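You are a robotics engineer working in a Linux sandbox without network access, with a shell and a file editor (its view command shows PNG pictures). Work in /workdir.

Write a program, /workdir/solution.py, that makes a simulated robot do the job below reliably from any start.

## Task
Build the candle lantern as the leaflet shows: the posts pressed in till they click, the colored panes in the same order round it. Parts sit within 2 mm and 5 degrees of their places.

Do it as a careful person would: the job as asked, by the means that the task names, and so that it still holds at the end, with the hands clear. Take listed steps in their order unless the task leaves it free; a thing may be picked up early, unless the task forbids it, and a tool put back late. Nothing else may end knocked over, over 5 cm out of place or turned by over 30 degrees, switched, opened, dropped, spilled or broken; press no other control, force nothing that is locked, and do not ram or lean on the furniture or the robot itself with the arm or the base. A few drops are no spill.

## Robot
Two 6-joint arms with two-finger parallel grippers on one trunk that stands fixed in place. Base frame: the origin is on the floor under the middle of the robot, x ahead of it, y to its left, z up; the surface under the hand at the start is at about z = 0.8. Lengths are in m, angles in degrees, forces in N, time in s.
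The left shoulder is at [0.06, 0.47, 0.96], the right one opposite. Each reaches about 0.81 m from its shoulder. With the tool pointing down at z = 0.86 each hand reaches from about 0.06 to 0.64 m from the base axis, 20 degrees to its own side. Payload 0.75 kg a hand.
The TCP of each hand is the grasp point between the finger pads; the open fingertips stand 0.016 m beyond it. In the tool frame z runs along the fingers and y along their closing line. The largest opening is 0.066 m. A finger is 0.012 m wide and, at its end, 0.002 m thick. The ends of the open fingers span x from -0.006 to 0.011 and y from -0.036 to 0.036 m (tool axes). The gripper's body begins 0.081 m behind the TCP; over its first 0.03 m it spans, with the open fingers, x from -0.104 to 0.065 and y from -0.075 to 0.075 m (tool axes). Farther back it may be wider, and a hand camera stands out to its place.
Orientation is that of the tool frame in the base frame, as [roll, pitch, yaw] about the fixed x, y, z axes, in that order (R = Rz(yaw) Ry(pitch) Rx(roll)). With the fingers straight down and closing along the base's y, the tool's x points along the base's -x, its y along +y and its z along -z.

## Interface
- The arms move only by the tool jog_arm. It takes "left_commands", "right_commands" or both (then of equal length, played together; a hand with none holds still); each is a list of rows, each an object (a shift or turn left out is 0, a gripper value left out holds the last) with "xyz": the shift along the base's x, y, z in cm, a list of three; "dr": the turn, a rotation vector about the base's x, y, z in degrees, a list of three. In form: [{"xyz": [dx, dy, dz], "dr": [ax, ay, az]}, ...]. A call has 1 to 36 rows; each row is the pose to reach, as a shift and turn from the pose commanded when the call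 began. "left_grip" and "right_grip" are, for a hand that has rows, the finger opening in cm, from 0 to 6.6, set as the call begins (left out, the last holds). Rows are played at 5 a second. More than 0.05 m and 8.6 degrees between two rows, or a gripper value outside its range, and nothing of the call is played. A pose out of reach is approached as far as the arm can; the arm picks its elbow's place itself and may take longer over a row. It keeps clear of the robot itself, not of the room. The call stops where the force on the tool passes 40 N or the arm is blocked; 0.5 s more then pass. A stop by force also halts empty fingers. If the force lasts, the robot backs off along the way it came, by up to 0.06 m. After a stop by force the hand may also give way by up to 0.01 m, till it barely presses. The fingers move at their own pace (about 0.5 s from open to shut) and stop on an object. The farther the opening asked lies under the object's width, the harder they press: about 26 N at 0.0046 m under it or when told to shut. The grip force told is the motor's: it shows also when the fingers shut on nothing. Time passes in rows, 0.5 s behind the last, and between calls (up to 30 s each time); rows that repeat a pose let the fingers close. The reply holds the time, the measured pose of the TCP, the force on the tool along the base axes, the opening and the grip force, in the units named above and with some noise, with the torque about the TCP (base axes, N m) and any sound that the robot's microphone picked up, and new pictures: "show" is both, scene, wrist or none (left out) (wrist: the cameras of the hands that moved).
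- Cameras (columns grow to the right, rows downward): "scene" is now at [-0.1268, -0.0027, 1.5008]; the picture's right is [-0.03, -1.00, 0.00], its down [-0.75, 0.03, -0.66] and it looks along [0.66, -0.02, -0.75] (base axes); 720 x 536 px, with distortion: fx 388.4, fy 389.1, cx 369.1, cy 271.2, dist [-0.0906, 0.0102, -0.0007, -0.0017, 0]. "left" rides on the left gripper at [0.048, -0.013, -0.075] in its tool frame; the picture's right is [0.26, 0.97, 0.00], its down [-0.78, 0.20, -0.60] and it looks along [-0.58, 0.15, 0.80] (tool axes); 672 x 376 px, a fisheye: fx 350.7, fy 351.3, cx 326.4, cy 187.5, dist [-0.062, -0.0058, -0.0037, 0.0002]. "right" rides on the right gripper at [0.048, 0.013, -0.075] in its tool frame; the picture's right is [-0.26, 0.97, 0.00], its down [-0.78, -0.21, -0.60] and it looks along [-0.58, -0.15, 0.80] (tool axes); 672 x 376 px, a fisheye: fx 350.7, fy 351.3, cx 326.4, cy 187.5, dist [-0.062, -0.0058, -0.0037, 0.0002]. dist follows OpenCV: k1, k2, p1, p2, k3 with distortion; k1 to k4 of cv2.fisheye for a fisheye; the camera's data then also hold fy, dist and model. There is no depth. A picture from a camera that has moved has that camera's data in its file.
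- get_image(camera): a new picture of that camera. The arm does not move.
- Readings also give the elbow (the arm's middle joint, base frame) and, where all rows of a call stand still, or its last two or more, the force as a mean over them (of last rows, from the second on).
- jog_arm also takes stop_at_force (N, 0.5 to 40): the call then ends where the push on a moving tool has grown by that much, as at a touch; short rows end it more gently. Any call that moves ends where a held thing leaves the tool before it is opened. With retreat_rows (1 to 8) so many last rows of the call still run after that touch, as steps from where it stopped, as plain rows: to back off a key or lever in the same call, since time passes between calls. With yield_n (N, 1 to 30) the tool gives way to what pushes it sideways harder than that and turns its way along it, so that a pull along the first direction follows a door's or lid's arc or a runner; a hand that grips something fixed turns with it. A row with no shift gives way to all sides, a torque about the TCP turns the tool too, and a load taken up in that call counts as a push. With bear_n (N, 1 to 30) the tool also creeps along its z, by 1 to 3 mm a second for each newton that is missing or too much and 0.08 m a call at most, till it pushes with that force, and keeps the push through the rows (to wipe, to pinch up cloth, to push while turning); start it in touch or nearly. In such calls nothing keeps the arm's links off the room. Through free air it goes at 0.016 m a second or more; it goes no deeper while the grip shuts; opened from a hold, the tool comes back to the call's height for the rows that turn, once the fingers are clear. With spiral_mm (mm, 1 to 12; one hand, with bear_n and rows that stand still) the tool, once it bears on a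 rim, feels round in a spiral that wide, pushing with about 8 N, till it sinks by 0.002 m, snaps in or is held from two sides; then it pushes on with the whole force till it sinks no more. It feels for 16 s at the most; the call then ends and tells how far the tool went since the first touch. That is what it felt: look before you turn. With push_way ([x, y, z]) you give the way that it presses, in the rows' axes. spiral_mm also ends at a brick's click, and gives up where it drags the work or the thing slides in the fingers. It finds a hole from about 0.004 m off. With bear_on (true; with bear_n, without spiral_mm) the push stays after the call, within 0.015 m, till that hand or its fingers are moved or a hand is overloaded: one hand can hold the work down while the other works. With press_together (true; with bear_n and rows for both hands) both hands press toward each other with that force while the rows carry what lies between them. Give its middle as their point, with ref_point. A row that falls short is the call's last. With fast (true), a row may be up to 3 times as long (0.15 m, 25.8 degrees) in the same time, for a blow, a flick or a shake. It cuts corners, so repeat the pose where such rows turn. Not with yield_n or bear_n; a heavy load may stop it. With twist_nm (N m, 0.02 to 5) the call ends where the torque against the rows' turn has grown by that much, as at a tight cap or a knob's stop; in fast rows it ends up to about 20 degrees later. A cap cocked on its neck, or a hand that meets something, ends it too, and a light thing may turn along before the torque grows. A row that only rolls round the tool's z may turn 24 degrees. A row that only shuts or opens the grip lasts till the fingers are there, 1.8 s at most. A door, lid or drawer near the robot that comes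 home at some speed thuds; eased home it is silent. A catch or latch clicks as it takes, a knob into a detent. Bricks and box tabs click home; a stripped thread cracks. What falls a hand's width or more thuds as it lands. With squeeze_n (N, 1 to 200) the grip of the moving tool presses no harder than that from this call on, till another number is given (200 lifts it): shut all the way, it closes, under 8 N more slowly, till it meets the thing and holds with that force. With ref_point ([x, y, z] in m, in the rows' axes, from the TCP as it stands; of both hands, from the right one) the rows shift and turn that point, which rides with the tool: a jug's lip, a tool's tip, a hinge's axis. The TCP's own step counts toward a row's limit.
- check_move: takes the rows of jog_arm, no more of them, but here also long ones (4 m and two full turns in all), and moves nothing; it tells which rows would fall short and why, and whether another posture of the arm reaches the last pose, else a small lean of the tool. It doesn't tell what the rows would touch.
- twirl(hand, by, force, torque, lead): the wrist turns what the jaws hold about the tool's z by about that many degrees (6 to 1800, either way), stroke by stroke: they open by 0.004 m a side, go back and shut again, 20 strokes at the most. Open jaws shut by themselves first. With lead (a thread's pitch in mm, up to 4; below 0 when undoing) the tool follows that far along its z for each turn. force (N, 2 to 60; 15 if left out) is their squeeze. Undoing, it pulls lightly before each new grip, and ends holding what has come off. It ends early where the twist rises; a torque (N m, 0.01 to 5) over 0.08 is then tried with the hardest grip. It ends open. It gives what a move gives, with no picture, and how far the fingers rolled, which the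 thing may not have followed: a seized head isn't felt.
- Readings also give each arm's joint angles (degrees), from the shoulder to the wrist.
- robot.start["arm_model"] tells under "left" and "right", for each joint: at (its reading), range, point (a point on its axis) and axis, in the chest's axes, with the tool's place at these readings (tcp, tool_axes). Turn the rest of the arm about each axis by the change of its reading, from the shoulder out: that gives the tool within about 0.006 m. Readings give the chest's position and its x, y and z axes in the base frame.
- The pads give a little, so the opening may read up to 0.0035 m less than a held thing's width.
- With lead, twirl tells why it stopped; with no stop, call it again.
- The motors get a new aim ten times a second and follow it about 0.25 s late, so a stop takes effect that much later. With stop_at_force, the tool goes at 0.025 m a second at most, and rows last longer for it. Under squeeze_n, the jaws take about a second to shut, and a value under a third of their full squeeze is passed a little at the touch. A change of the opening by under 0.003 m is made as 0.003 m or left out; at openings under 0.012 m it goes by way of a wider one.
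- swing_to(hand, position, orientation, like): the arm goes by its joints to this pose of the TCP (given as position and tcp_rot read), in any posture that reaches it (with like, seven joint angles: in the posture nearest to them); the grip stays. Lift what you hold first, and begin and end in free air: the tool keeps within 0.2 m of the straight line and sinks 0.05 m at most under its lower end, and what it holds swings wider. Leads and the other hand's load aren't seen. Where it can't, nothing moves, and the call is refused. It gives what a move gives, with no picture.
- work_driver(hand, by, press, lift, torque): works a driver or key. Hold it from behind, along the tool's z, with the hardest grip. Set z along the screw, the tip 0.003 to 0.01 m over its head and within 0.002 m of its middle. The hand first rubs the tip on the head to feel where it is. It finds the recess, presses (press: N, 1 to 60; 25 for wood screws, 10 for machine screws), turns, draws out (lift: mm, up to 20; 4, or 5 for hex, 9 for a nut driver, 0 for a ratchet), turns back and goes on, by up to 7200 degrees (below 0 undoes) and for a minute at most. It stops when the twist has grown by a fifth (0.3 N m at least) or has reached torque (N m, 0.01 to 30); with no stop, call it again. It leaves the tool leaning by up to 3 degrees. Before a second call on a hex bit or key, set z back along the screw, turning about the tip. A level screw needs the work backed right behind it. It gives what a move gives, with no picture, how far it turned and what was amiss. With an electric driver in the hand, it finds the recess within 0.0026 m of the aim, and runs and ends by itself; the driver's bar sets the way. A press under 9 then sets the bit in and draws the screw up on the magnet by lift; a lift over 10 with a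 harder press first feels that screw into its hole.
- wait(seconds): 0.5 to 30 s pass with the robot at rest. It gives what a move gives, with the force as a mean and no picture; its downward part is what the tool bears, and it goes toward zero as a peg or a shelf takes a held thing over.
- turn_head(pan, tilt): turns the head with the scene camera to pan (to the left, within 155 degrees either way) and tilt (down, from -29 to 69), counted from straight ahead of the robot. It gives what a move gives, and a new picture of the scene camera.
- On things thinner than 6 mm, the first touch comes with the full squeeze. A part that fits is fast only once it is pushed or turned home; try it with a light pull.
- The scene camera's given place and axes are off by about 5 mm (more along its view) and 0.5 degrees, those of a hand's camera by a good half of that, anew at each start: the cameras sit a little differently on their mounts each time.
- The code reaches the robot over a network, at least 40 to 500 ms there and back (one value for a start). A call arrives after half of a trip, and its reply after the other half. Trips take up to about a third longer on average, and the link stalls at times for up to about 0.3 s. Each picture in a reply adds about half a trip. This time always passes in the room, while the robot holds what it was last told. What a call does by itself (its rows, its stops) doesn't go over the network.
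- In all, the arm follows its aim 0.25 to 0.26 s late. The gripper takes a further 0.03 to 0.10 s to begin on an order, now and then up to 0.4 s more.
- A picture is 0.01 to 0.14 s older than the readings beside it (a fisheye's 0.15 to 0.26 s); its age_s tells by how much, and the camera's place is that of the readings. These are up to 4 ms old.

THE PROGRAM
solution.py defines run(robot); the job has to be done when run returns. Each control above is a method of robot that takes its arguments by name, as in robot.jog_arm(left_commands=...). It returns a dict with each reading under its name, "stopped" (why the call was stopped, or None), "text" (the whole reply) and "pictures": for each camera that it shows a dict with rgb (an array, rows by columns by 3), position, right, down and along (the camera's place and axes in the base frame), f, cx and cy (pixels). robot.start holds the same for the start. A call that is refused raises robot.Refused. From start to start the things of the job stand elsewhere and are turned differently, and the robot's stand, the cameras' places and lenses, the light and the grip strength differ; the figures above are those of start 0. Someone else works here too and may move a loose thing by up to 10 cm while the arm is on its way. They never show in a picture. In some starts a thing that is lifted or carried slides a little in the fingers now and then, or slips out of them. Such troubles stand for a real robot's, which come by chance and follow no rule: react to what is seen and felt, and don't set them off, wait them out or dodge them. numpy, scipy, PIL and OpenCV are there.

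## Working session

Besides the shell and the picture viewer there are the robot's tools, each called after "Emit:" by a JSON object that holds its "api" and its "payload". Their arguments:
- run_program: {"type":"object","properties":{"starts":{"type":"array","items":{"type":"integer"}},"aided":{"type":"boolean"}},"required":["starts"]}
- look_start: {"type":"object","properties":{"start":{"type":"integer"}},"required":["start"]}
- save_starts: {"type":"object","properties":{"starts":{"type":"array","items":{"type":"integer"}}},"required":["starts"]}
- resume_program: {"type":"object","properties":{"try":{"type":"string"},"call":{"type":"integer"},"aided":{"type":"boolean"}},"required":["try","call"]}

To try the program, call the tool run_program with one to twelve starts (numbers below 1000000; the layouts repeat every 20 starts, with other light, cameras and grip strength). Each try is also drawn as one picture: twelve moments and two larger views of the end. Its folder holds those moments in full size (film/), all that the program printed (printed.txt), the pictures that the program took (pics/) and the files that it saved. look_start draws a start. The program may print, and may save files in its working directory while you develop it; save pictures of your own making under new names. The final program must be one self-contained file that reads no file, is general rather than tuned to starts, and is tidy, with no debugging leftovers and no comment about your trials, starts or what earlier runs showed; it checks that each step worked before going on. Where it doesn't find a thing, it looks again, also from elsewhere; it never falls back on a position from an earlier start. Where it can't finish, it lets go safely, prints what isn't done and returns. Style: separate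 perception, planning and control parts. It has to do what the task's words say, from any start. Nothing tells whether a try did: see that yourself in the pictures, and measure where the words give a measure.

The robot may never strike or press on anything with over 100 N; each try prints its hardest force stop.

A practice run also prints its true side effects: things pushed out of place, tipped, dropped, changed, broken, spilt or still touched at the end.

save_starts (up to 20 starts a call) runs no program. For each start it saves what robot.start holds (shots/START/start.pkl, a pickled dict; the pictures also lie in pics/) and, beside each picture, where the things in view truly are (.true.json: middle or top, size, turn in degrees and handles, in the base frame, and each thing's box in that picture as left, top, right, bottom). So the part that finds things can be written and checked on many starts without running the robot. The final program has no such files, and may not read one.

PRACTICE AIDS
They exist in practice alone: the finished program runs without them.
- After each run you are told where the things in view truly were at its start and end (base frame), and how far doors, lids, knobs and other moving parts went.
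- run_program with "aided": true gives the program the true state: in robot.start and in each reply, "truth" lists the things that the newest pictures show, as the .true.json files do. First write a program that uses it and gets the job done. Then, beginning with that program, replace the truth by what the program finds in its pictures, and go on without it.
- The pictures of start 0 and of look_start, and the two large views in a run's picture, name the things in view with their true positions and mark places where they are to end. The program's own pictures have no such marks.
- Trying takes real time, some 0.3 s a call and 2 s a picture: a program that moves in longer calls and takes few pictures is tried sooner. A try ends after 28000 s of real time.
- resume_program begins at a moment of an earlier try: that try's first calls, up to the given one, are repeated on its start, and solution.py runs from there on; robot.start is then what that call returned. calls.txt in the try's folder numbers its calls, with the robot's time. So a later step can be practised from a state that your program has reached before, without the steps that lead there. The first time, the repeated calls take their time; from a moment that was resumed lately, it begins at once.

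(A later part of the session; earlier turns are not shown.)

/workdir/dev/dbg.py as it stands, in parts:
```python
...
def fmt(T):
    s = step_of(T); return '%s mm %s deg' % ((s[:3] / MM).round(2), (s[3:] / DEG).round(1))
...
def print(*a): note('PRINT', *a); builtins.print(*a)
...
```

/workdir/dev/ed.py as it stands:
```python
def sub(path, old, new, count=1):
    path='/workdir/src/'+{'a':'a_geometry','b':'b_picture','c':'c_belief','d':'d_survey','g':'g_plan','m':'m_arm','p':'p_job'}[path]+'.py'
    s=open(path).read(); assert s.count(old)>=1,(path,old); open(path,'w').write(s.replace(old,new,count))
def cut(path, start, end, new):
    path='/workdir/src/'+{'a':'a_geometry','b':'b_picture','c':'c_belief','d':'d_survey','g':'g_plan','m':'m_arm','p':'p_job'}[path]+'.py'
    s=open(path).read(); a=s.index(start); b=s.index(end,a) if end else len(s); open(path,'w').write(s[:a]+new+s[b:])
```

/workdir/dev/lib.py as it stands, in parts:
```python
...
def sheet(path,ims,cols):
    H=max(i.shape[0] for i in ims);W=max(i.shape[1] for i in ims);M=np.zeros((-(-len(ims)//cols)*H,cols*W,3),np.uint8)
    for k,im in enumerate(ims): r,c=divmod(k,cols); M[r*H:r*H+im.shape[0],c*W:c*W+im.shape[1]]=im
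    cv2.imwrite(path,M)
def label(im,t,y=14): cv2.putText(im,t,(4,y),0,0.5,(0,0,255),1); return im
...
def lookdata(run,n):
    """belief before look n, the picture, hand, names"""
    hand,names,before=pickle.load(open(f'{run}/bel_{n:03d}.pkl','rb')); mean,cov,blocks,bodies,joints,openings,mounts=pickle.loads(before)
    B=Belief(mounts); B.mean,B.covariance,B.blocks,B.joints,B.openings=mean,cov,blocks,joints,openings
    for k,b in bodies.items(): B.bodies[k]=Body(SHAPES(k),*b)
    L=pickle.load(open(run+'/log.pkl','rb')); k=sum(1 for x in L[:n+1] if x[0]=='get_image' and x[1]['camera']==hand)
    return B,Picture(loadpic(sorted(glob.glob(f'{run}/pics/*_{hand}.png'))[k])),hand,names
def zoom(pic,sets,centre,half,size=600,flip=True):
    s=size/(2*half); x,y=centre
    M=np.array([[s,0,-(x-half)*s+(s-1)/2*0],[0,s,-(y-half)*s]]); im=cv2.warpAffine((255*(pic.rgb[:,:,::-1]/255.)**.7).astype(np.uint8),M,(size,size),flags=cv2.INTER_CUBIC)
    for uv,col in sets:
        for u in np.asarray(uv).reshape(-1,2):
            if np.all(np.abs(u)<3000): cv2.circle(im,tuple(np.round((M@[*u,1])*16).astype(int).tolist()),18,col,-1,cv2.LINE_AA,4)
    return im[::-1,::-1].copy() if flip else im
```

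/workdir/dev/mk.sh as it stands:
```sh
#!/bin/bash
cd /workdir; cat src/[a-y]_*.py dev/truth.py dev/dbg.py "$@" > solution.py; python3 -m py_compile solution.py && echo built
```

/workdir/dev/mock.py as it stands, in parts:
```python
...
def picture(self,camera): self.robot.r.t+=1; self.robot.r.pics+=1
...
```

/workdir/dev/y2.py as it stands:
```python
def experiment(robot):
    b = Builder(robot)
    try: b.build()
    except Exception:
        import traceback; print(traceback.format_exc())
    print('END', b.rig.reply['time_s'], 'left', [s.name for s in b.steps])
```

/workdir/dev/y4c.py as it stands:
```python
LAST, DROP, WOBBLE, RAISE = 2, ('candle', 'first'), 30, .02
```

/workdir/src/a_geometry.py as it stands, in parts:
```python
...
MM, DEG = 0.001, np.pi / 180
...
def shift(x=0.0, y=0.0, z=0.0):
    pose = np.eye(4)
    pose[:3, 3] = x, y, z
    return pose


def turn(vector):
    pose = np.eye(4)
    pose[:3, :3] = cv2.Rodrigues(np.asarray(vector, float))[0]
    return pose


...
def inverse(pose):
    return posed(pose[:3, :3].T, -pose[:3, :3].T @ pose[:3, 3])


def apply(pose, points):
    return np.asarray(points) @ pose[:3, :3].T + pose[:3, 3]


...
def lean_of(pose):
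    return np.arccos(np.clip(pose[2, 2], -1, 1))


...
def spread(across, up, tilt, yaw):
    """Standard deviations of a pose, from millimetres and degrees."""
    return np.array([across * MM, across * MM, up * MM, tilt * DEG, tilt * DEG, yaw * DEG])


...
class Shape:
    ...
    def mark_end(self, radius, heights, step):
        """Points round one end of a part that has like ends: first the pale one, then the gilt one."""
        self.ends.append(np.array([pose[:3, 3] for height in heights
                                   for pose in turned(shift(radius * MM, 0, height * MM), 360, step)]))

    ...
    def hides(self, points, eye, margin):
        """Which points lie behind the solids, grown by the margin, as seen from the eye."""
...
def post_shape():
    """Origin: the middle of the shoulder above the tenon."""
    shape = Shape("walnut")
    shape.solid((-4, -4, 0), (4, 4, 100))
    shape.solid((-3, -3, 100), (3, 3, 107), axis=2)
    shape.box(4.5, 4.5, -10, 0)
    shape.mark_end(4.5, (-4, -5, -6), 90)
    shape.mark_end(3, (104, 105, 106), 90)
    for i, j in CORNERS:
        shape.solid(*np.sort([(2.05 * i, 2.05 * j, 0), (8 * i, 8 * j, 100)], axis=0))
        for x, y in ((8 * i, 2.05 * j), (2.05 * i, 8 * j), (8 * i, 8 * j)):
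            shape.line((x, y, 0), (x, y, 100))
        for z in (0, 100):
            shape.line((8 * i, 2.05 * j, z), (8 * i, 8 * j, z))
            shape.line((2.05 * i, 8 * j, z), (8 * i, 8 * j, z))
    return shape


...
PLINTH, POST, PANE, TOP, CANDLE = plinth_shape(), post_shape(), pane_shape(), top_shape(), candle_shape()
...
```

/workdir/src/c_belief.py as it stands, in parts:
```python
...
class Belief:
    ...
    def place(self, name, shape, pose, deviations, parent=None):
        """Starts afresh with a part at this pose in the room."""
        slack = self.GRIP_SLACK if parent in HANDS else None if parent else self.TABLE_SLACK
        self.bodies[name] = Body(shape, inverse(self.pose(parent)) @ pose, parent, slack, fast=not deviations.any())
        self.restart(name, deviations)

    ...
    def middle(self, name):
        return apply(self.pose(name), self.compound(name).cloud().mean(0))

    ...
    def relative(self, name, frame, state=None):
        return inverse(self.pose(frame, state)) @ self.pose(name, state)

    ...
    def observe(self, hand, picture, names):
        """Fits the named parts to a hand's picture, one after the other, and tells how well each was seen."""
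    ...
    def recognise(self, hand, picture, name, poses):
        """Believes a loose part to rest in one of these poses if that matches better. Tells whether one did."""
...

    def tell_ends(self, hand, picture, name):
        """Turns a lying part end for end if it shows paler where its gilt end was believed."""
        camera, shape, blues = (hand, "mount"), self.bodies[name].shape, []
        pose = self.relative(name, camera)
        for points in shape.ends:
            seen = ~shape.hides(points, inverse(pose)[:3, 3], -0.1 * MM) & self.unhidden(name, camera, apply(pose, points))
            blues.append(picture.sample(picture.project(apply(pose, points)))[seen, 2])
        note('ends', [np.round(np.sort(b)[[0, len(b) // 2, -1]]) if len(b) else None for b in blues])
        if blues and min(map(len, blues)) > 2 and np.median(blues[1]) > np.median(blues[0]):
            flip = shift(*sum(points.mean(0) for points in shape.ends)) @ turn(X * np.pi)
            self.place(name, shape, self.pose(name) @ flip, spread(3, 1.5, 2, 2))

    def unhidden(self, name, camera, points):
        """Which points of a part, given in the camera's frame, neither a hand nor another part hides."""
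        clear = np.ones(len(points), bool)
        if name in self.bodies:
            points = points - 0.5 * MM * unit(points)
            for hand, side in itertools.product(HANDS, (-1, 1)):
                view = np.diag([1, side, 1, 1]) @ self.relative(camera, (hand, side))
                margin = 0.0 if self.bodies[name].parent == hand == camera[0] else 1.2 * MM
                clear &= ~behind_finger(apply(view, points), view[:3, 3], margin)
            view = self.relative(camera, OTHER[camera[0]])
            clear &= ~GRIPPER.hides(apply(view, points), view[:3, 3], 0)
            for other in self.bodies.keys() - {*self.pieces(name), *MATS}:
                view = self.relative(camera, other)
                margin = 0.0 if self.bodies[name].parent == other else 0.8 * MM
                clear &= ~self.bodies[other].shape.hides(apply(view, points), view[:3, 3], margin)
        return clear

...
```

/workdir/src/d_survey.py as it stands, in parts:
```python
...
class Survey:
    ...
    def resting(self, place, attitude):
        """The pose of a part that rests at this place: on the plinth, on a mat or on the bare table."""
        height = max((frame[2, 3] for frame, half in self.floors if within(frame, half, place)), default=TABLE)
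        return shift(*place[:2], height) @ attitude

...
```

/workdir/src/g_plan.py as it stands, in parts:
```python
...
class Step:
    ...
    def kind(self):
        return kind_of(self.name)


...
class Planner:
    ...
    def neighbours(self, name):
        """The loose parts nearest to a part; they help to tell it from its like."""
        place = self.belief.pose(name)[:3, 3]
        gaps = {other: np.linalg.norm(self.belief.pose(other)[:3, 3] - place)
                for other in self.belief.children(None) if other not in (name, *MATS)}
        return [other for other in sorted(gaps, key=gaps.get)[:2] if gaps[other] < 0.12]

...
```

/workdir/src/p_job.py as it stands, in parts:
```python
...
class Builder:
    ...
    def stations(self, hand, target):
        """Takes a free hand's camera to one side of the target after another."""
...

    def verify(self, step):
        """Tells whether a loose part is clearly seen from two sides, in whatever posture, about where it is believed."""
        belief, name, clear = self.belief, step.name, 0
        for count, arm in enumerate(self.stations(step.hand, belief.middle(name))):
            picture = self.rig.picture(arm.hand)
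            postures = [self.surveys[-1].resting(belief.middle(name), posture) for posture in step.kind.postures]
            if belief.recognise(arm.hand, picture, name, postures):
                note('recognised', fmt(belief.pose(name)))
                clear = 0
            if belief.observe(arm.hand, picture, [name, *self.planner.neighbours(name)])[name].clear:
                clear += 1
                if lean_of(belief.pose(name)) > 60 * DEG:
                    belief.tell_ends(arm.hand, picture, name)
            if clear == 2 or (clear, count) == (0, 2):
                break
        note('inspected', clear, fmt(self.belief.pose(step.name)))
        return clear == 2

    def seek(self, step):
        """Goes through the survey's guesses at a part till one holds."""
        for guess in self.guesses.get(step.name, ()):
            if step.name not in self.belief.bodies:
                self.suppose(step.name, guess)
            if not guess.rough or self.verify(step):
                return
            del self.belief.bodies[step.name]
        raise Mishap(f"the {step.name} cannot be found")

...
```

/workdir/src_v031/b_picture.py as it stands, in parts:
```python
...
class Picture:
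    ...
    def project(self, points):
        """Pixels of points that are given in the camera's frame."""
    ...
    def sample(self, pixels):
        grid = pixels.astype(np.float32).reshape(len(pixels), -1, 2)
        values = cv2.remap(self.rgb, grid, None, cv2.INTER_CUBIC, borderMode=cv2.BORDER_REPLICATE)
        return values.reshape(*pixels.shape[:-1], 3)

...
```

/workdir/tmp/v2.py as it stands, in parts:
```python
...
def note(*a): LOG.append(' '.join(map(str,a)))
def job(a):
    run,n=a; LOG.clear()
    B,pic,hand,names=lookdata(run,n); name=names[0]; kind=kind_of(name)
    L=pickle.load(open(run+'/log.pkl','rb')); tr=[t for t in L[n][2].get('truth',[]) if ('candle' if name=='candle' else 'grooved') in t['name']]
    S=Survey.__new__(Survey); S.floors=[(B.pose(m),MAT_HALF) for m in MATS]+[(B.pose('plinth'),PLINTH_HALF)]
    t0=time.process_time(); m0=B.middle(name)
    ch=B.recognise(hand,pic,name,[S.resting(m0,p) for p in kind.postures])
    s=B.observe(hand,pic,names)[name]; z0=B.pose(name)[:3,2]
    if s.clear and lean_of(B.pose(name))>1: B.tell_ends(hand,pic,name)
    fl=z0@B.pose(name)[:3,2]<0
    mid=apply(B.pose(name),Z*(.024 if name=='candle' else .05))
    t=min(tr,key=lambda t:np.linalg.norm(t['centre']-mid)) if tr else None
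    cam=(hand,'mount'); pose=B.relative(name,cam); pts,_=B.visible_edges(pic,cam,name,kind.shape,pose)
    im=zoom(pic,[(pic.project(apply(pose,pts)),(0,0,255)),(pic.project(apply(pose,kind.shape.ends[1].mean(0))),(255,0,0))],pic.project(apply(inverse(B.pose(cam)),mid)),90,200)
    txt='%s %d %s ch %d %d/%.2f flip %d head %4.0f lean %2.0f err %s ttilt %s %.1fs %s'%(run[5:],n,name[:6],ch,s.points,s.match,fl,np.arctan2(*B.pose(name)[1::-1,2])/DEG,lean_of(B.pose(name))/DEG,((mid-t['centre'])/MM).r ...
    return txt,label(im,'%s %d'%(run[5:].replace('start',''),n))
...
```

```bash
cd /workdir; python3 tmp/v2.py "first post" 1 | sed 's/,dtype=float32//g' | cut -c1-170
```

```text
33
030_start67 488 first  ch 0 115/0.53 flip 0 head   43 lean 87 err [ 50.   8. -58.] ttilt 25 7.0s 
030_start67 490 first  ch 0 153/0.29 flip 0 head   42 lean 89 err [ 51.   7. -60.] ttilt 25 5.9s 
030_start67 492 first  ch 1 90/0.70 flip 1 head   77 lean 104 err [ 13. -13. -45.] ttilt 25 6.6s ends[[26,28,28],[29,42,63]]
030_start67 494 first  ch 1 128/0.84 flip 0 head   71 lean 83 err [ 22.  -5. -33.] ttilt 55 7.6s ends[[47,50,73],[18,46,54]]
030_start67 496 first  ch 0 128/0.55 flip 0 head   55 lean 85 err [ 34. -22. -36.] ttilt 55 6.0s 
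030_start67 498 first  ch 0 111/0.50 flip 0 head   74 lean 86 err [ 19. -10. -36.] ttilt 55 6.8s 
030_start67 500 first  ch 1 141/0.87 flip 0 head   82 lean 77 err [  7.  -1. -23.] ttilt 55 7.5s ends[[177,202,206],[17,28,41]]
030_start74 147 first  ch 0 118/0.92 flip 0 head  -10 lean 94 err [ 1. -4. -5.] ttilt 90 1.4s ends[[49,84,89],[31,37,57]]
030_start74 149 first  ch 1 154/0.82 flip 0 head  173 lean 93 err [ 0. -4. -2.] ttilt 90 7.1s ends[[38,174,177],[58,104,122]]
030_start74 167 first  ch 0 122/0.90 flip 0 head  117 lean  0 err [ 0. -2. -1.] ttilt 0 1.1s 
030_start74 169 first  ch 0 88/0.92 flip 0 head  125 lean  0 err [ 1. -1. -1.] ttilt 0 0.7s 
030_start81 109 first  ch 0 159/0.94 flip 0 head   89 lean 90 err [ 6. -1.  0.] ttilt 90 1.0s ends[[87,103,108],[11,26,29]]
030_start81 111 first  ch 0 130/0.97 flip 0 head   89 lean 91 err [ 6. -1.  0.] ttilt 90 0.4s ends[[97,165,171],[29,33,37]]
030_start81 138 first  ch 0 137/0.92 flip 0 head   88 lean 89 err [ 6. -1. -0.] ttilt 90 1.3s ends[[77,89,95],[15,20,28]]
030_start81 140 first  ch 0 112/0.86 flip 0 head   86 lean 91 err [ 7. -2. -2.] ttilt 90 0.6s ends[[71,151,164],[15,29,33]]
030_start81 158 first  ch 0 92/0.99 flip 0 head   35 lean  1 err [ 6. -0. -1.] ttilt 1 0.7s 
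030_start81 160 first  ch 0 149/0.89 flip 0 head   42 lean  1 err [ 6. -0. -1.] ttilt 1 0.7s 
030_start93 117 first  ch 0 166/0.93 flip 0 head   46 lean 90 err [ 0.  2. -1.] ttilt 90 1.5s ends[[66,113,123],[40,83,84]]
030_start93 119 first  ch 0 164/0.93 flip 0 head   46 lean 90 err [-0.  2. -1.] ttilt 90 0.8s ends[[90,137,141],[72,122,122]]
030_start93 137 first  ch 0 121/0.93 flip 0 head  128 lean  1 err [ 0.  0. -1.] ttilt 0 0.6s 
030_start93 139 first  ch 0 142/0.91 flip 0 head  132 lean  1 err [-0.  1. -1.] ttilt 0 0.8s 
031_start61 124 first  ch 0 163/0.93 flip 0 head   99 lean 90 err [ 6. -2.  0.] ttilt 90 1.1s ends[[102,121,126],[2,17,22]]
031_start61 126 first  ch 0 126/0.97 flip 0 head   99 lean 90 err [ 6. -3.  0.] ttilt 90 0.4s ends[[108,190,194],[27,53,74]]
031_start61 144 first  ch 0 148/0.97 flip 0 head  -32 lean  1 err [ 6. -2. -0.] ttilt 1 1.7s 
031_start61 146 first  ch 0 150/0.88 flip 0 head  -35 lean  1 err [ 7. -1. -0.] ttilt 1 1.1s 
031_start64 118 first  ch 0 123/0.93 flip 1 head  -28 lean 91 err [ 6. -1. -2.] ttilt 90 1.6s ends[[20,25,34],[188,197,203]]
031_start64 120 first  ch 0 104/0.88 flip 1 head  -28 lean 90 err [ 5. -1. -3.] ttilt 90 0.9s ends[[14,20,20],[197,204,214]]
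031_start64 150 first  ch 0 95/0.89 flip 0 head   32 lean  0 err [ 8.  0. -1.] ttilt 1 1.5s 
031_start64 152 first  ch 0 128/0.97 flip 0 head   18 lean  1 err [ 8. -0. -1.] ttilt 1 0.6s 
031_start73 148 first  ch 0 163/0.93 flip 0 head   72 lean 91 err [-0.  4. -1.] ttilt 90 1.6s ends[[153,187,193],[18,24,25]]
031_start73 150 first  ch 0 134/0.94 flip 0 head   72 lean 91 err [ 0.  4. -1.] ttilt 90 0.5s ends[[125,242,248],[29,48,51]]
031_start73 168 first  ch 0 94/0.89 flip 0 head  -16 lean  0 err [ 1.  4. -2.] ttilt 1 1.8s 
031_start73 170 first  ch 1 138/0.94 flip 0 head -135 lean  2 err [ 2.  5. -2.] ttilt 1 6.1s 
```

```bash
cd /workdir; cat > tmp/v3.py <<'E'
exec(open('/workdir/dev/lib.py').read())
ims=[]
for run,ns in (('runs/030_start74',(147,149)),('runs/030_start93',(117,119)),('runs/030_start81',(109,140)),('runs/031_start64',(118,120))):
    for n in ns:
        B,pic,hand,names=lookdata(run,n); name=names[0]; B.observe(hand,pic,names)
        cam=(hand,'mount'); pose=B.relative(name,cam)
        for pts in POST.ends:
            seen=~POST.hides(pts,inverse(pose)[:3,3],-.1*MM)
            uv=pic.project(apply(pose,pts)); c=pic.sample(uv)[seen]
            print(run[5:],n,((c[:,2]+8)/(c[:,0]+8)).round(2))
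            ims.append(label(zoom(pic,[(uv[seen],(0,0,255))],uv.mean(0),22,200),f'{run[9:]} {n}'))
sheet('tmp/v1.png',ims,8)
E
python3 tmp/v3.py
```

```text
030_start74 147 [0.49 0.5  0.5  0.5  0.5  0.5 ]
030_start74 147 [0.73 0.74 0.74]
030_start74 149 [0.54 0.4  0.53 0.44 0.53 0.46]
030_start74 149 [0.56 0.72 0.61 0.74 0.63 0.75]
030_start93 117 [0.87 0.45 0.89 0.44 0.88 0.51]
030_start93 117 [0.61 0.64 0.67 0.63 0.66 0.62]
030_start93 119 [0.85 0.6  0.89 0.52 0.88 0.47]
030_start93 119 [0.67 0.69 0.66 0.68 0.66 0.68]
030_start81 109 [0.64 0.7  0.64 0.7  0.64 0.71]
030_start81 109 [0.38 0.24 0.37 0.24 0.35 0.26]
030_start81 140 [0.56 0.74 0.61 0.75 0.64 0.75]
030_start81 140 [0.29 0.38 0.28 0.4  0.25 0.39]
031_start64 118 [0.44 0.42 0.41 0.46]
031_start64 118 [0.64 0.66 0.64 0.62 0.64 0.61 0.61 0.61 0.63]
031_start64 120 [0.27 0.25 0.43 0.29]
031_start64 120 [0.78 0.79 0.82 0.79 0.81 0.84 0.8  0.82 0.85]
```

View /workdir/tmp/v1.png

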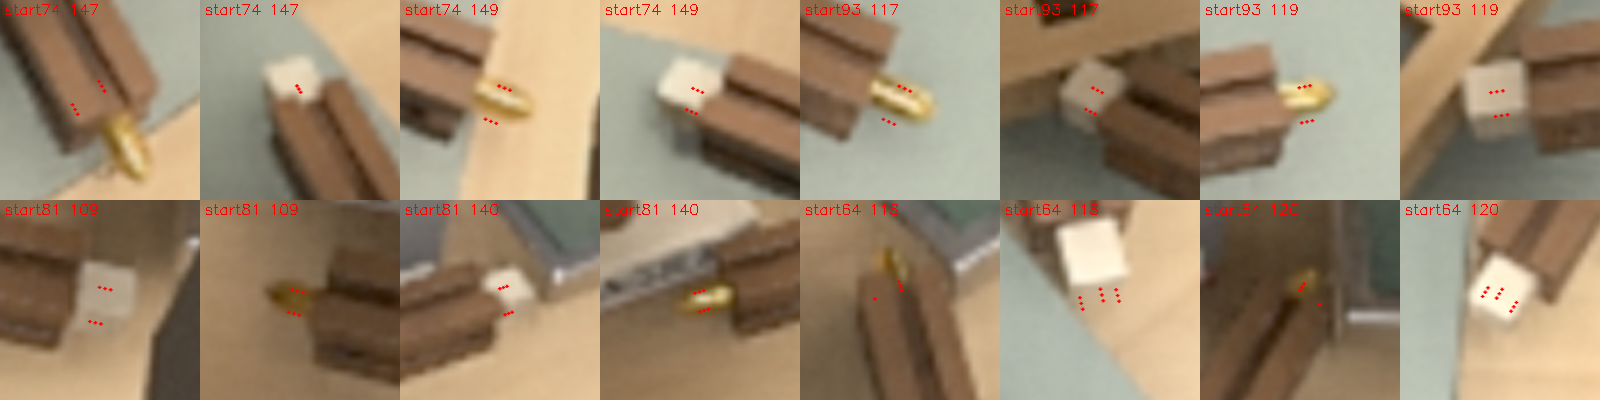

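```bash
cd /workdir; cat > tmp/e2.py <<'E'
import sys; sys.path.insert(0,'/workdir/dev')
from ed import *
sub('a','''    shape.mark_end(4.5, (-4, -5, -6), 90)
    shape.mark_end(3, (104, 105, 106), 90)
''','''    shape.mark_end(3, (-3, -5, -7), 90)
    shape.mark_end(2, (103, 105, 107), 90)
''')
cut('c','    def tell_ends(','    def unhidden(','''    def tell_ends(self, hand, picture, name):
        """Turns a lying part end for end if it shows paler where its gilt end was believed."""
        camera, shape, paleness = (hand, "mount"), self.bodies[name].shape, []
        pose = self.relative(name, camera)
        for points in shape.ends:
            points = apply(pose, points[~shape.hides(points, inverse(pose)[:3, 3], -1.6 * MM)])
            points = points[self.unhidden(name, camera, points)]
            if len(points) > 2:
                red, _, blue = picture.sample(picture.project(points)).T + 8
                paleness.append(np.percentile(blue / red, 25))
        note('ends', np.round(paleness, 2))
        if len(paleness) == 2 and paleness[1] > paleness[0]:
            flip = shift(*sum(points.mean(0) for points in shape.ends)) @ turn(X * np.pi)
            self.place(name, shape, self.pose(name) @ flip, spread(3, 1.5, 2, 2))

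''')
E
python3 tmp/e2.py; sed -i "s/re.sub(r'array|\[ .()\]','',' '.join(LOG))/' '.join(LOG)/" tmp/v2.py; python3 tmp/v2.py "first post" 1 | grep ends | cut -c1-170; python3 tmp/v2.py candle 3 | grep ends | cut -c1-170
```

```text
030_start67 492 first  ch 1 90/0.70 flip 1 head   77 lean 104 err [ 13. -13. -45.] ttilt 25 6.5s ends [0.33 0.5 ]
030_start67 494 first  ch 1 128/0.84 flip 0 head   71 lean 83 err [ 22.  -5. -33.] ttilt 55 7.5s ends [0.51 0.31]
030_start67 500 first  ch 1 141/0.87 flip 0 head   82 lean 77 err [  7.  -1. -23.] ttilt 55 7.5s ends [0.79 0.47]
030_start74 147 first  ch 0 118/0.92 flip 0 head  -10 lean 94 err [ 1. -4. -5.] ttilt 90 1.5s ends [0.43 0.42]
030_start74 149 first  ch 1 154/0.82 flip 0 head  173 lean 93 err [ 0. -4. -2.] ttilt 90 6.5s ends [0.63 0.3 ]
030_start81 109 first  ch 0 159/0.94 flip 0 head   89 lean 90 err [ 6. -1.  0.] ttilt 90 1.0s ends [0.66 0.24]
030_start81 111 first  ch 0 130/0.97 flip 0 head   89 lean 91 err [ 6. -1.  0.] ttilt 90 0.4s ends [0.69 0.21]
030_start81 138 first  ch 0 137/0.92 flip 0 head   88 lean 89 err [ 6. -1. -0.] ttilt 90 1.4s ends [0.66 0.28]
030_start81 140 first  ch 0 112/0.86 flip 0 head   86 lean 91 err [ 7. -2. -2.] ttilt 90 0.7s ends [0.58 0.34]
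030_start93 117 first  ch 0 166/0.93 flip 1 head -134 lean 90 err [ 0.  2. -1.] ttilt 90 1.5s ends [0.49 0.58]
030_start93 119 first  ch 0 164/0.93 flip 1 head -134 lean 90 err [-0.  2. -1.] ttilt 90 0.7s ends [0.49 0.69]
031_start61 124 first  ch 0 163/0.93 flip 0 head   99 lean 90 err [ 6. -2.  0.] ttilt 90 1.0s ends [0.7  0.21]
031_start61 126 first  ch 0 126/0.97 flip 0 head   99 lean 90 err [ 6. -3.  0.] ttilt 90 0.5s ends [0.75 0.2 ]
031_start64 118 first  ch 0 123/0.93 flip 1 head  -28 lean 91 err [ 6. -1. -2.] ttilt 90 1.5s ends [0.3  0.79]
031_start64 120 first  ch 0 104/0.88 flip 1 head  -28 lean 90 err [ 5. -1. -3.] ttilt 90 0.8s ends [0.28 0.79]
031_start73 148 first  ch 0 163/0.93 flip 0 head   72 lean 91 err [-0.  4. -1.] ttilt 90 1.5s ends [0.76 0.33]
031_start73 150 first  ch 0 134/0.94 flip 0 head   72 lean 91 err [ 0.  4. -1.] ttilt 90 0.5s ends [0.73 0.36]
030_start70 44 candle ch 0 56/0.93 flip 0 head  -66 lean 94 err [ 3.  1. -3.] ttilt 93 0.8s ends [0.71 0.3 ]
030_start70 74 candle ch 1 43/0.95 flip 0 head  -66 lean 90 err [ 4.  1. -1.] ttilt 93 4.5s ends [0.65 0.31]
030_start70 94 candle ch 1 58/0.81 flip 0 head  -66 lean 92 err [ 4.  0. -3.] ttilt 93 5.2s ends [0.72 0.27]
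030_start74 72 candle ch 1 65/0.97 flip 0 head -146 lean 94 err [ 1. -3. -3.] ttilt 94 4.3s ends [0.67 0.23]
030_start74 78 candle ch 0 66/0.98 flip 0 head -147 lean 91 err [-1. -5. -1.] ttilt 94 0.9s ends [0.71 0.28]
031_start72 44 candle ch 1 51/0.88 flip 0 head   66 lean 93 err [ 9.  3. -2.] ttilt 94 5.4s ends [0.74 0.27]
031_start72 72 candle ch 1 52/0.92 flip 0 head   66 lean 93 err [ 9.  3. -0.] ttilt 94 5.9s ends [0.76 0.27]
031_start72 101 candle ch 1 50/0.96 flip 0 head   66 lean 95 err [12.  3. -5.] ttilt 94 5.0s ends [0.72 0.27]
031_start72 107 candle ch 1 46/0.67 flip 1 head -179 lean 83 err [ 1. 99.  5.] ttilt 94 5.1s ends [0.57 0.58]
031_start72 129 candle ch 1 56/0.98 flip 0 head   64 lean 94 err [12.  1. -6.] ttilt 94 4.6s ends [0.72 0.28]
031_start72 135 candle ch 1 45/0.78 flip 1 head -178 lean 82 err [-0. 98.  6.] ttilt 94 5.4s ends [0.57 0.59]
```

```bash
cd /workdir; cat > tmp/e3.py <<'E'
import sys; sys.path.insert(0,'/workdir/dev')
from ed import *
sub('c','''        """Turns a lying part end for end if it shows paler where its gilt end was believed."""''','''        """Whether a lying part shows a pale and a gilt end. If they are the other way round, it is believed so."""''')
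sub('c','''        if len(paleness) == 2 and paleness[1] > paleness[0]:
            flip = shift(*sum(points.mean(0) for points in shape.ends)) @ turn(X * np.pi)
            self.place(name, shape, self.pose(name) @ flip, spread(3, 1.5, 2, 2))
''','''        if len(paleness) < 2 or np.ptp(paleness) < 0.08:
            return False
        if paleness[1] > paleness[0]:
            flip = shift(*sum(points.mean(0) for points in shape.ends)) @ turn(X * np.pi)
            self.place(name, shape, self.pose(name) @ flip, spread(3, 1.5, 2, 2))
        return True
''')
cut('p','    def verify(','    def seek(','''    def verify(self, step):
        """Tells whether a loose part is clearly seen from two sides, in any posture, about where it is believed."""
        belief, name, clear, sure = self.belief, step.name, 0, False
        for count, arm in enumerate(self.stations(step.hand, belief.middle(name))):
            picture = self.rig.picture(arm.hand)
            postures = [self.surveys[-1].resting(belief.middle(name), posture) for posture in step.kind.postures]
            if belief.recognise(arm.hand, picture, name, postures):
                note('recognised', fmt(belief.pose(name)))
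                clear, sure = 0, False
            if belief.observe(arm.hand, picture, [name, *self.planner.neighbours(name)])[name].clear:
                clear += 1
                sure |= lean_of(belief.pose(name)) < 60 * DEG or belief.tell_ends(arm.hand, picture, name)
            if clear >= 2 and sure:
                note('inspected', clear, fmt(self.belief.pose(step.name)))
                return True
            if (clear, count) == (0, 2):
                break
        return False

''')
E
python3 tmp/e3.py; dev/mk.sh dev/y2.py && python3 dev/mock.py 3 | tail -1; cp -r src src_v032; dev/mk.sh dev/y4.py dev/y4c.py
```

```text
built
3 cpu 40 pics 183 handgap 40 limits 0 PRINT END 791.6000000000248 left []
built
```

Emit:
{"api": "run_program", "payload": {"starts": [70,72,64,75,76,82], "aided": true}}

```text
start 70: the program ran to its end; ended at 446 s after 131 calls; force stops 0; side effects: none; picture: runs/032_start70/film.png
truly, at the start (base frame, m): lantern plinth middle [0.491, 0.028, 0.809], turned 167.0 degrees; votive candle middle [0.645, 0.41, 0.831], turned -149.0 degrees; blue pane middle [0.506, -0.366, 0.857], turned -92.0 degrees; pink pane middle [0.606, -0.37, 0.857], turned -92.0 degrees; yellow pane middle [0.456, -0.365, 0.857], turned -92.0 degrees; green pane middle [0.556, -0.368, 0.857], turned -92.0 degrees; lantern top middle [0.527, -0.169, 0.836], turned -104.0 degrees; grooved post middle [0.585, 0.415, 0.87], turned -90.0 degrees; grooved post middle [0.585, 0.345, 0.87], turned -90.0 degrees; grooved post middle [0.585, 0.275, 0.87], turned -90.0 degrees; grooved post middle [0.585, 0.205, 0.87], turned -90.0 degrees; card blank middle [0.72, 0.705, 0.8], turned -94.0 degrees; booklet middle [0.74,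 0.865, 0.801], turned -87.0 degrees; gift tag middle [0.73, 0.565, 0.8], turned -84.0 degrees
truly, at the end (base frame, m): lantern plinth middle [0.492, 0.072, 0.809], turned 175.0 degrees; votive candle middle [0.664, 0.331, 0.824], turned -139.0 degrees; blue pane middle [0.506, -0.366, 0.857], turned -92.0 degrees; pink pane middle [0.606, -0.37, 0.857], turned -92.0 degrees; yellow pane middle [0.456, -0.365, 0.857], turned -92.0 degrees; green pane middle [0.556, -0.368, 0.857], turned -92.0 degrees; lantern top middle [0.527, -0.169, 0.836], turned -104.0 degrees; grooved post middle [0.585, 0.415, 0.87], turned -90.0 degrees; grooved post middle [0.585, 0.345, 0.87], turned -90.0 degrees; grooved post middle [0.585, 0.275, 0.87], turned -90.0 degrees; grooved post middle [0.585, 0.205, 0.87], turned -90.0 degrees
While fitting the candle: practice drop.
While fitting the candle: the candle is out of reach.
While fitting the candle: the candle cannot be found.
While fitting the candle: the candle cannot be found.
While fitting the candle: the candle cannot be found.
END 445.8 left ['candle', 'first post'] []

start 72: the program ran to its end; ended at 357 s after 138 calls; force stops 0; side effects: none; picture: runs/032_start72/film.png
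truly, at the start (base frame, m): lantern plinth middle [0.346, 0.075, 0.809], turned -56.0 degrees; votive candle middle [0.523, 0.437, 0.819], turned 98.0 degrees; blue pane middle [0.352, -0.278, 0.857], turned -93.0 degrees; pink pane middle [0.451, -0.283, 0.857], turned -93.0 degrees; yellow pane middle [0.302, -0.275, 0.857], turned -93.0 degrees; green pane middle [0.402, -0.28, 0.857], turned -93.0 degrees; lantern top middle [0.306, -0.144, 0.836], turned 79.0 degrees; grooved post middle [0.435, 0.464, 0.87], turned -91.0 degrees; grooved post middle [0.434, 0.394, 0.87], turned -91.0 degrees; grooved post middle [0.433, 0.324, 0.87], turned -91.0 degrees; grooved post middle [0.432, 0.254, 0.87], turned -91.0 degrees; pane board middle [0.38, -0.214, 0.81], turned -93.0 degrees; leaflet middle [0.608, -0.19, 0.933], turned -90.0 degrees; self-inking stamp middle [0.55, 0.22, 0.835], turned -90.0 degrees; post board middle [0.379, 0.36, 0.81], turned -91.0 degrees; rubber stamp middle [0.55, 0.3, 0.834], turned -90.0 degrees
truly, at the end (base frame, m): lantern plinth middle [0.346, 0.075, 0.809], turned -56.0 degrees; votive candle middle [0.345, 0.074, 0.831], turned 84.0 degrees; blue pane middle [0.352, -0.278, 0.857], turned -93.0 degrees; pink pane middle [0.451, -0.283, 0.857], turned -93.0 degrees; yellow pane middle [0.302, -0.275, 0.857], turned -93.0 degrees; green pane middle [0.402, -0.28, 0.857], turned -93.0 degrees; lantern top middle [0.306, -0.144, 0.836], turned 79.0 degrees; grooved post middle [0.435, 0.464, 0.87], turned -91.0 degrees; grooved post middle [0.434, 0.394, 0.87], turned -91.0 degrees; grooved post middle [0.433, 0.325, 0.87], turned -91.0 degrees; grooved post middle [0.359, 0.142, 0.869], turned -56.0 degrees; pane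 board middle [0.38, -0.214, 0.81], turned -93.0 degrees; leaflet middle [0.608, -0.19, 0.933], turned -90.0 degrees; self-inking stamp middle [0.55, 0.22, 0.835], turned -90.0 degrees; open ink pad middle [0.555, 0.11, 0.807], turned -90.0 degrees; post board middle [0.378, 0.36, 0.81], turned -91.0 degrees
While fitting the candle: practice drop.
While fitting the first post: practice drop.
END 356.8 left [] []

start 64: the program ran to its end; ended at 1013 s after 488 calls; force stops 0; side effects: none; picture: runs/032_start64/film.png
truly, at the start (base frame, m): lantern plinth middle [0.345, 0.08, 0.809], turned -114.0 degrees; votive candle middle [0.369, 0.306, 0.832], turned -104.0 degrees; blue pane middle [0.357, -0.27, 0.857], turned -89.0 degrees; pink pane middle [0.457, -0.269, 0.857], turned -89.0 degrees; yellow pane middle [0.307, -0.271, 0.857], turned -89.0 degrees; green pane middle [0.407, -0.269, 0.857], turned -89.0 degrees; lantern top middle [0.323, -0.105, 0.836], turned 135.0 degrees; grooved post middle [0.427, 0.495, 0.87], turned -91.0 degrees; grooved post middle [0.425, 0.425, 0.87], turned -91.0 degrees; grooved post middle [0.424, 0.355, 0.87], turned -91.0 degrees; grooved post middle [0.422, 0.285, 0.87], turned -91.0 degrees; pane board middle [0.381, -0.205, 0.81], turned -89.0 degrees; self-inking stamp middle [0.55, 0.22, 0.835], turned -90.0 degrees; post board middle [0.369, 0.391, 0.81], turned -91.0 degrees; rubber stamp middle [0.55, 0.3, 0.834], turned -90.0 degrees; leaflet middle [0.608, -0.19, 0.933], turned -90.0 degrees
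truly, at the end (base frame, m): lantern plinth middle [0.345, 0.08, 0.809], turned -113.0 degrees; votive candle middle [0.344, 0.08, 0.831], turned -123.0 degrees; blue pane middle [0.357, -0.27, 0.857], turned -89.0 degrees; pink pane middle [0.457, -0.269, 0.857], turned -89.0 degrees; yellow pane middle [0.307, -0.271, 0.857], turned -89.0 degrees; green pane middle [0.407, -0.269, 0.857], turned -89.0 degrees; lantern top middle [0.323, -0.105, 0.836], turned 135.0 degrees; grooved post middle [0.427, 0.495, 0.87], turned -91.0 degrees; grooved post middle [0.425, 0.425, 0.87], turned -91.0 degrees; grooved post middle [0.423, 0.355, 0.87], turned -91.0 degrees; grooved post middle [0.408, 0.105, 0.869], turned 157.0 degrees; open ink pad middle [0.555, 0.11, 0.807], turned -90.0 degrees; self-inking stamp middle [0.55, 0.22, 0.835], turned -90.0 degrees; pane board middle [0.381, -0.205, 0.81], turned -89.0 degrees; rubber stamp middle [0.55, 0.3, 0.834], turned -90.0 degrees; blunt pencil middle [0.647, 0.12, 0.803], turned 0.0 degrees
While fitting the candle: practice drop.
While fitting the first post: practice drop.
While fitting the first post: the first post does not go in.
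END 1012.0 left [] []

start 75: the program ran to its end; ended at 1053 s after 434 calls; force stops 0; side effects: none; picture: runs/032_start75/film.png
truly, at the start (base frame, m): lantern plinth middle [0.424, 0.091, 0.809], turned -33.0 degrees; votive candle middle [0.379, 0.397, 0.832], turned -40.0 degrees; blue pane middle [0.389, -0.29, 0.857], turned -93.0 degrees; pink pane middle [0.489, -0.295, 0.857], turned -93.0 degrees; yellow pane middle [0.339, -0.287, 0.857], turned -93.0 degrees; green pane middle [0.439, -0.292, 0.857], turned -93.0 degrees; lantern top middle [0.459, -0.097, 0.836], turned -107.0 degrees; grooved post middle [0.454, 0.484, 0.87], turned -90.0 degrees; grooved post middle [0.454, 0.414, 0.87], turned -90.0 degrees; grooved post middle [0.454, 0.344, 0.87], turned -90.0 degrees; grooved post middle [0.455, 0.274, 0.87], turned -90.0 degrees; pane board middle [0.417, -0.226, 0.81], turned -93.0 degrees; post board middle [0.399, 0.379, 0.81], turned -90.0 degrees; self-inking stamp middle [0.6, 0.22, 0.835], turned -90.0 degrees; open ink pad middle [0.605, 0.11, 0.807], turned -90.0 degrees; leaflet middle [0.658, -0.19, 0.933], turned -90.0 degrees
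truly, at the end (base frame, m): lantern plinth middle [0.424, 0.091, 0.809], turned -33.0 degrees; votive candle middle [0.423, 0.09, 0.831], turned -166.0 degrees; blue pane middle [0.389, -0.29, 0.857], turned -93.0 degrees; pink pane middle [0.489, -0.295, 0.857], turned -93.0 degrees; yellow pane middle [0.339, -0.287, 0.857], turned -93.0 degrees; green pane middle [0.439, -0.292, 0.857], turned -93.0 degrees; lantern top middle [0.459, -0.097, 0.836], turned -107.0 degrees; grooved post middle [0.454, 0.484, 0.87], turned -90.0 degrees; grooved post middle [0.454, 0.414, 0.87], turned -90.0 degrees; grooved post middle [0.454, 0.344, 0.87], turned -90.0 degrees; grooved post middle [0.491, 0.106, 0.869], turned 147.0 degrees; open ink pad middle [0.605, 0.11, 0.807], turned -90.0 degrees; self-inking stamp middle [0.6, 0.22, 0.835], turned -90.0 degrees; blunt pencil middle [0.697, 0.12, 0.803], turned 0.0 degrees; rubber stamp middle [0.6, 0.3, 0.834], turned -90.0 degrees; blunt pencil middle [0.715, 0.12, 0.803], turned 0.0 degrees
While fitting the candle: practice drop.
While fitting the candle: the candle does not go in.
While fitting the first post: practice drop.
END 1052.3 left [] []

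start 76: the program ran to its end; ended at 475 s after 135 calls; force stops 0; side effects: none; picture: runs/032_start76/film.png
truly, at the start (base frame, m): lantern plinth middle [0.419, 0.062, 0.809], turned -102.0 degrees; votive candle middle [0.41, 0.299, 0.832], turned 20.0 degrees; blue pane middle [0.407, -0.301, 0.857], turned -90.0 degrees; pink pane middle [0.507, -0.301, 0.857], turned -90.0 degrees; yellow pane middle [0.357, -0.301, 0.857], turned -90.0 degrees; green pane middle [0.457, -0.301, 0.857], turned -90.0 degrees; lantern top middle [0.357, -0.169, 0.836], turned 97.0 degrees; grooved post middle [0.456, 0.455, 0.87], turned -88.0 degrees; grooved post middle [0.458, 0.385, 0.87], turned -88.0 degrees; grooved post middle [0.46, 0.315, 0.87], turned -88.0 degrees; grooved post middle [0.462, 0.245, 0.87], turned -88.0 degrees; pane board middle [0.432, -0.236, 0.81], turned -90.0 degrees; post board middle [0.404, 0.349, 0.81], turned -88.0 degrees; self-inking stamp middle [0.6, 0.22, 0.835], turned -90.0 degrees; open ink pad middle [0.605, 0.11, 0.807], turned -90.0 degrees; rubber stamp middle [0.6, 0.3, 0.834], turned -90.0 degrees
truly, at the end (base frame, m): lantern plinth middle [0.419, 0.062, 0.809], turned -102.0 degrees; votive candle middle [0.428, 0.255, 0.832], turned -135.0 degrees; blue pane middle [0.407, -0.301, 0.857], turned -90.0 degrees; pink pane middle [0.507, -0.301, 0.857], turned -90.0 degrees; yellow pane middle [0.357, -0.301, 0.857], turned -90.0 degrees; green pane middle [0.457, -0.301, 0.857], turned -90.0 degrees; lantern top middle [0.357, -0.169, 0.836], turned 97.0 degrees; grooved post middle [0.456, 0.455, 0.87], turned -88.0 degrees; grooved post middle [0.458, 0.385, 0.87], turned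 -88.0 degrees; grooved post middle [0.46, 0.315, 0.87], turned -88.0 degrees; grooved post middle [0.476, 0.246, 0.871], turned -88.0 degrees; post board middle [0.404, 0.348, 0.81], turned -88.0 degrees; gift tag middle [0.62, 0.535, 0.8], turned -95.0 degrees; gift tag middle [0.63, 0.615, 0.8], turned -84.0 degrees; paper creaser middle [0.624, 0.465, 0.803], turned -86.0 degrees
While fitting the candle: practice drop.
While fitting the candle: the candle has been moved.
While fitting the candle: the candle cannot be brought over its place.
While fitting the candle: the plinth is not where it was.
While fitting the candle: the plinth is not where it was.
END 474.4 left ['candle', 'first post'] []

start 82: the program ran to its end; ended at 628 s after 228 calls; force stops 0; side effects: none; picture: runs/032_start82/film.png
truly, at the start (base frame, m): lantern plinth middle [0.344, 0.0, 0.809], turned -109.0 degrees; votive candle middle [0.478, 0.086, 0.829], turned -142.0 degrees; blue pane middle [0.338, -0.388, 0.857], turned -95.0 degrees; pink pane middle [0.437, -0.396, 0.857], turned -95.0 degrees; yellow pane middle [0.288, -0.384, 0.857], turned -95.0 degrees; green pane middle [0.387, -0.392, 0.857], turned -95.0 degrees; lantern top middle [0.374, -0.243, 0.836], turned -95.0 degrees; grooved post middle [0.435, 0.365, 0.87], turned -90.0 degrees; grooved post middle [0.435, 0.295, 0.87], turned -90.0 degrees; grooved post middle [0.435, 0.225, 0.87], turned -90.0 degrees; grooved post middle [0.435, 0.155, 0.87], turned -90.0 degrees; pane board middle [0.368, -0.325, 0.81], turned -95.0 degrees; leaflet middle [0.608, -0.29, 0.933], turned -90.0 degrees; post board middle [0.38, 0.26, 0.81], turned -90.0 degrees; self-inking stamp middle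 [0.55, 0.12, 0.835], turned -90.0 degrees; open ink pad middle [0.555, 0.01, 0.807], turned -90.0 degrees
truly, at the end (base frame, m): lantern plinth middle [0.334, 0.019, 0.809], turned -94.0 degrees; votive candle middle [0.334, 0.017, 0.831], turned -50.0 degrees; blue pane middle [0.338, -0.388, 0.857], turned -95.0 degrees; pink pane middle [0.437, -0.396, 0.857], turned -95.0 degrees; yellow pane middle [0.288, -0.384, 0.857], turned -95.0 degrees; green pane middle [0.387, -0.392, 0.857], turned -95.0 degrees; lantern top middle [0.374, -0.243, 0.836], turned -95.0 degrees; grooved post middle [0.435, 0.365, 0.87], turned -90.0 degrees; grooved post middle [0.435, 0.295, 0.87], turned -90.0 degrees; grooved post middle [0.435, 0.225, 0.87], turned -90.0 degrees; grooved post middle [0.386, 0.063, 0.869], turned -94.0 degrees; self-inking stamp middle [0.55, 0.12, 0.835], turned -90.0 degrees; open ink pad middle [0.557, 0.008, 0.807], turned -90.0 degrees; post board middle [0.38, 0.26, 0.81], turned -90.0 degrees; rubber stamp middle [0.55, 0.2, 0.834], turned -90.0 degrees; rubber stamp middle [0.55, 0.28, 0.834], turned -90.0 degrees
While fitting the candle: practice drop.
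While fitting the candle: the candle is out of reach.
While fitting the first post: practice drop.
END 627.4 left [] []
```

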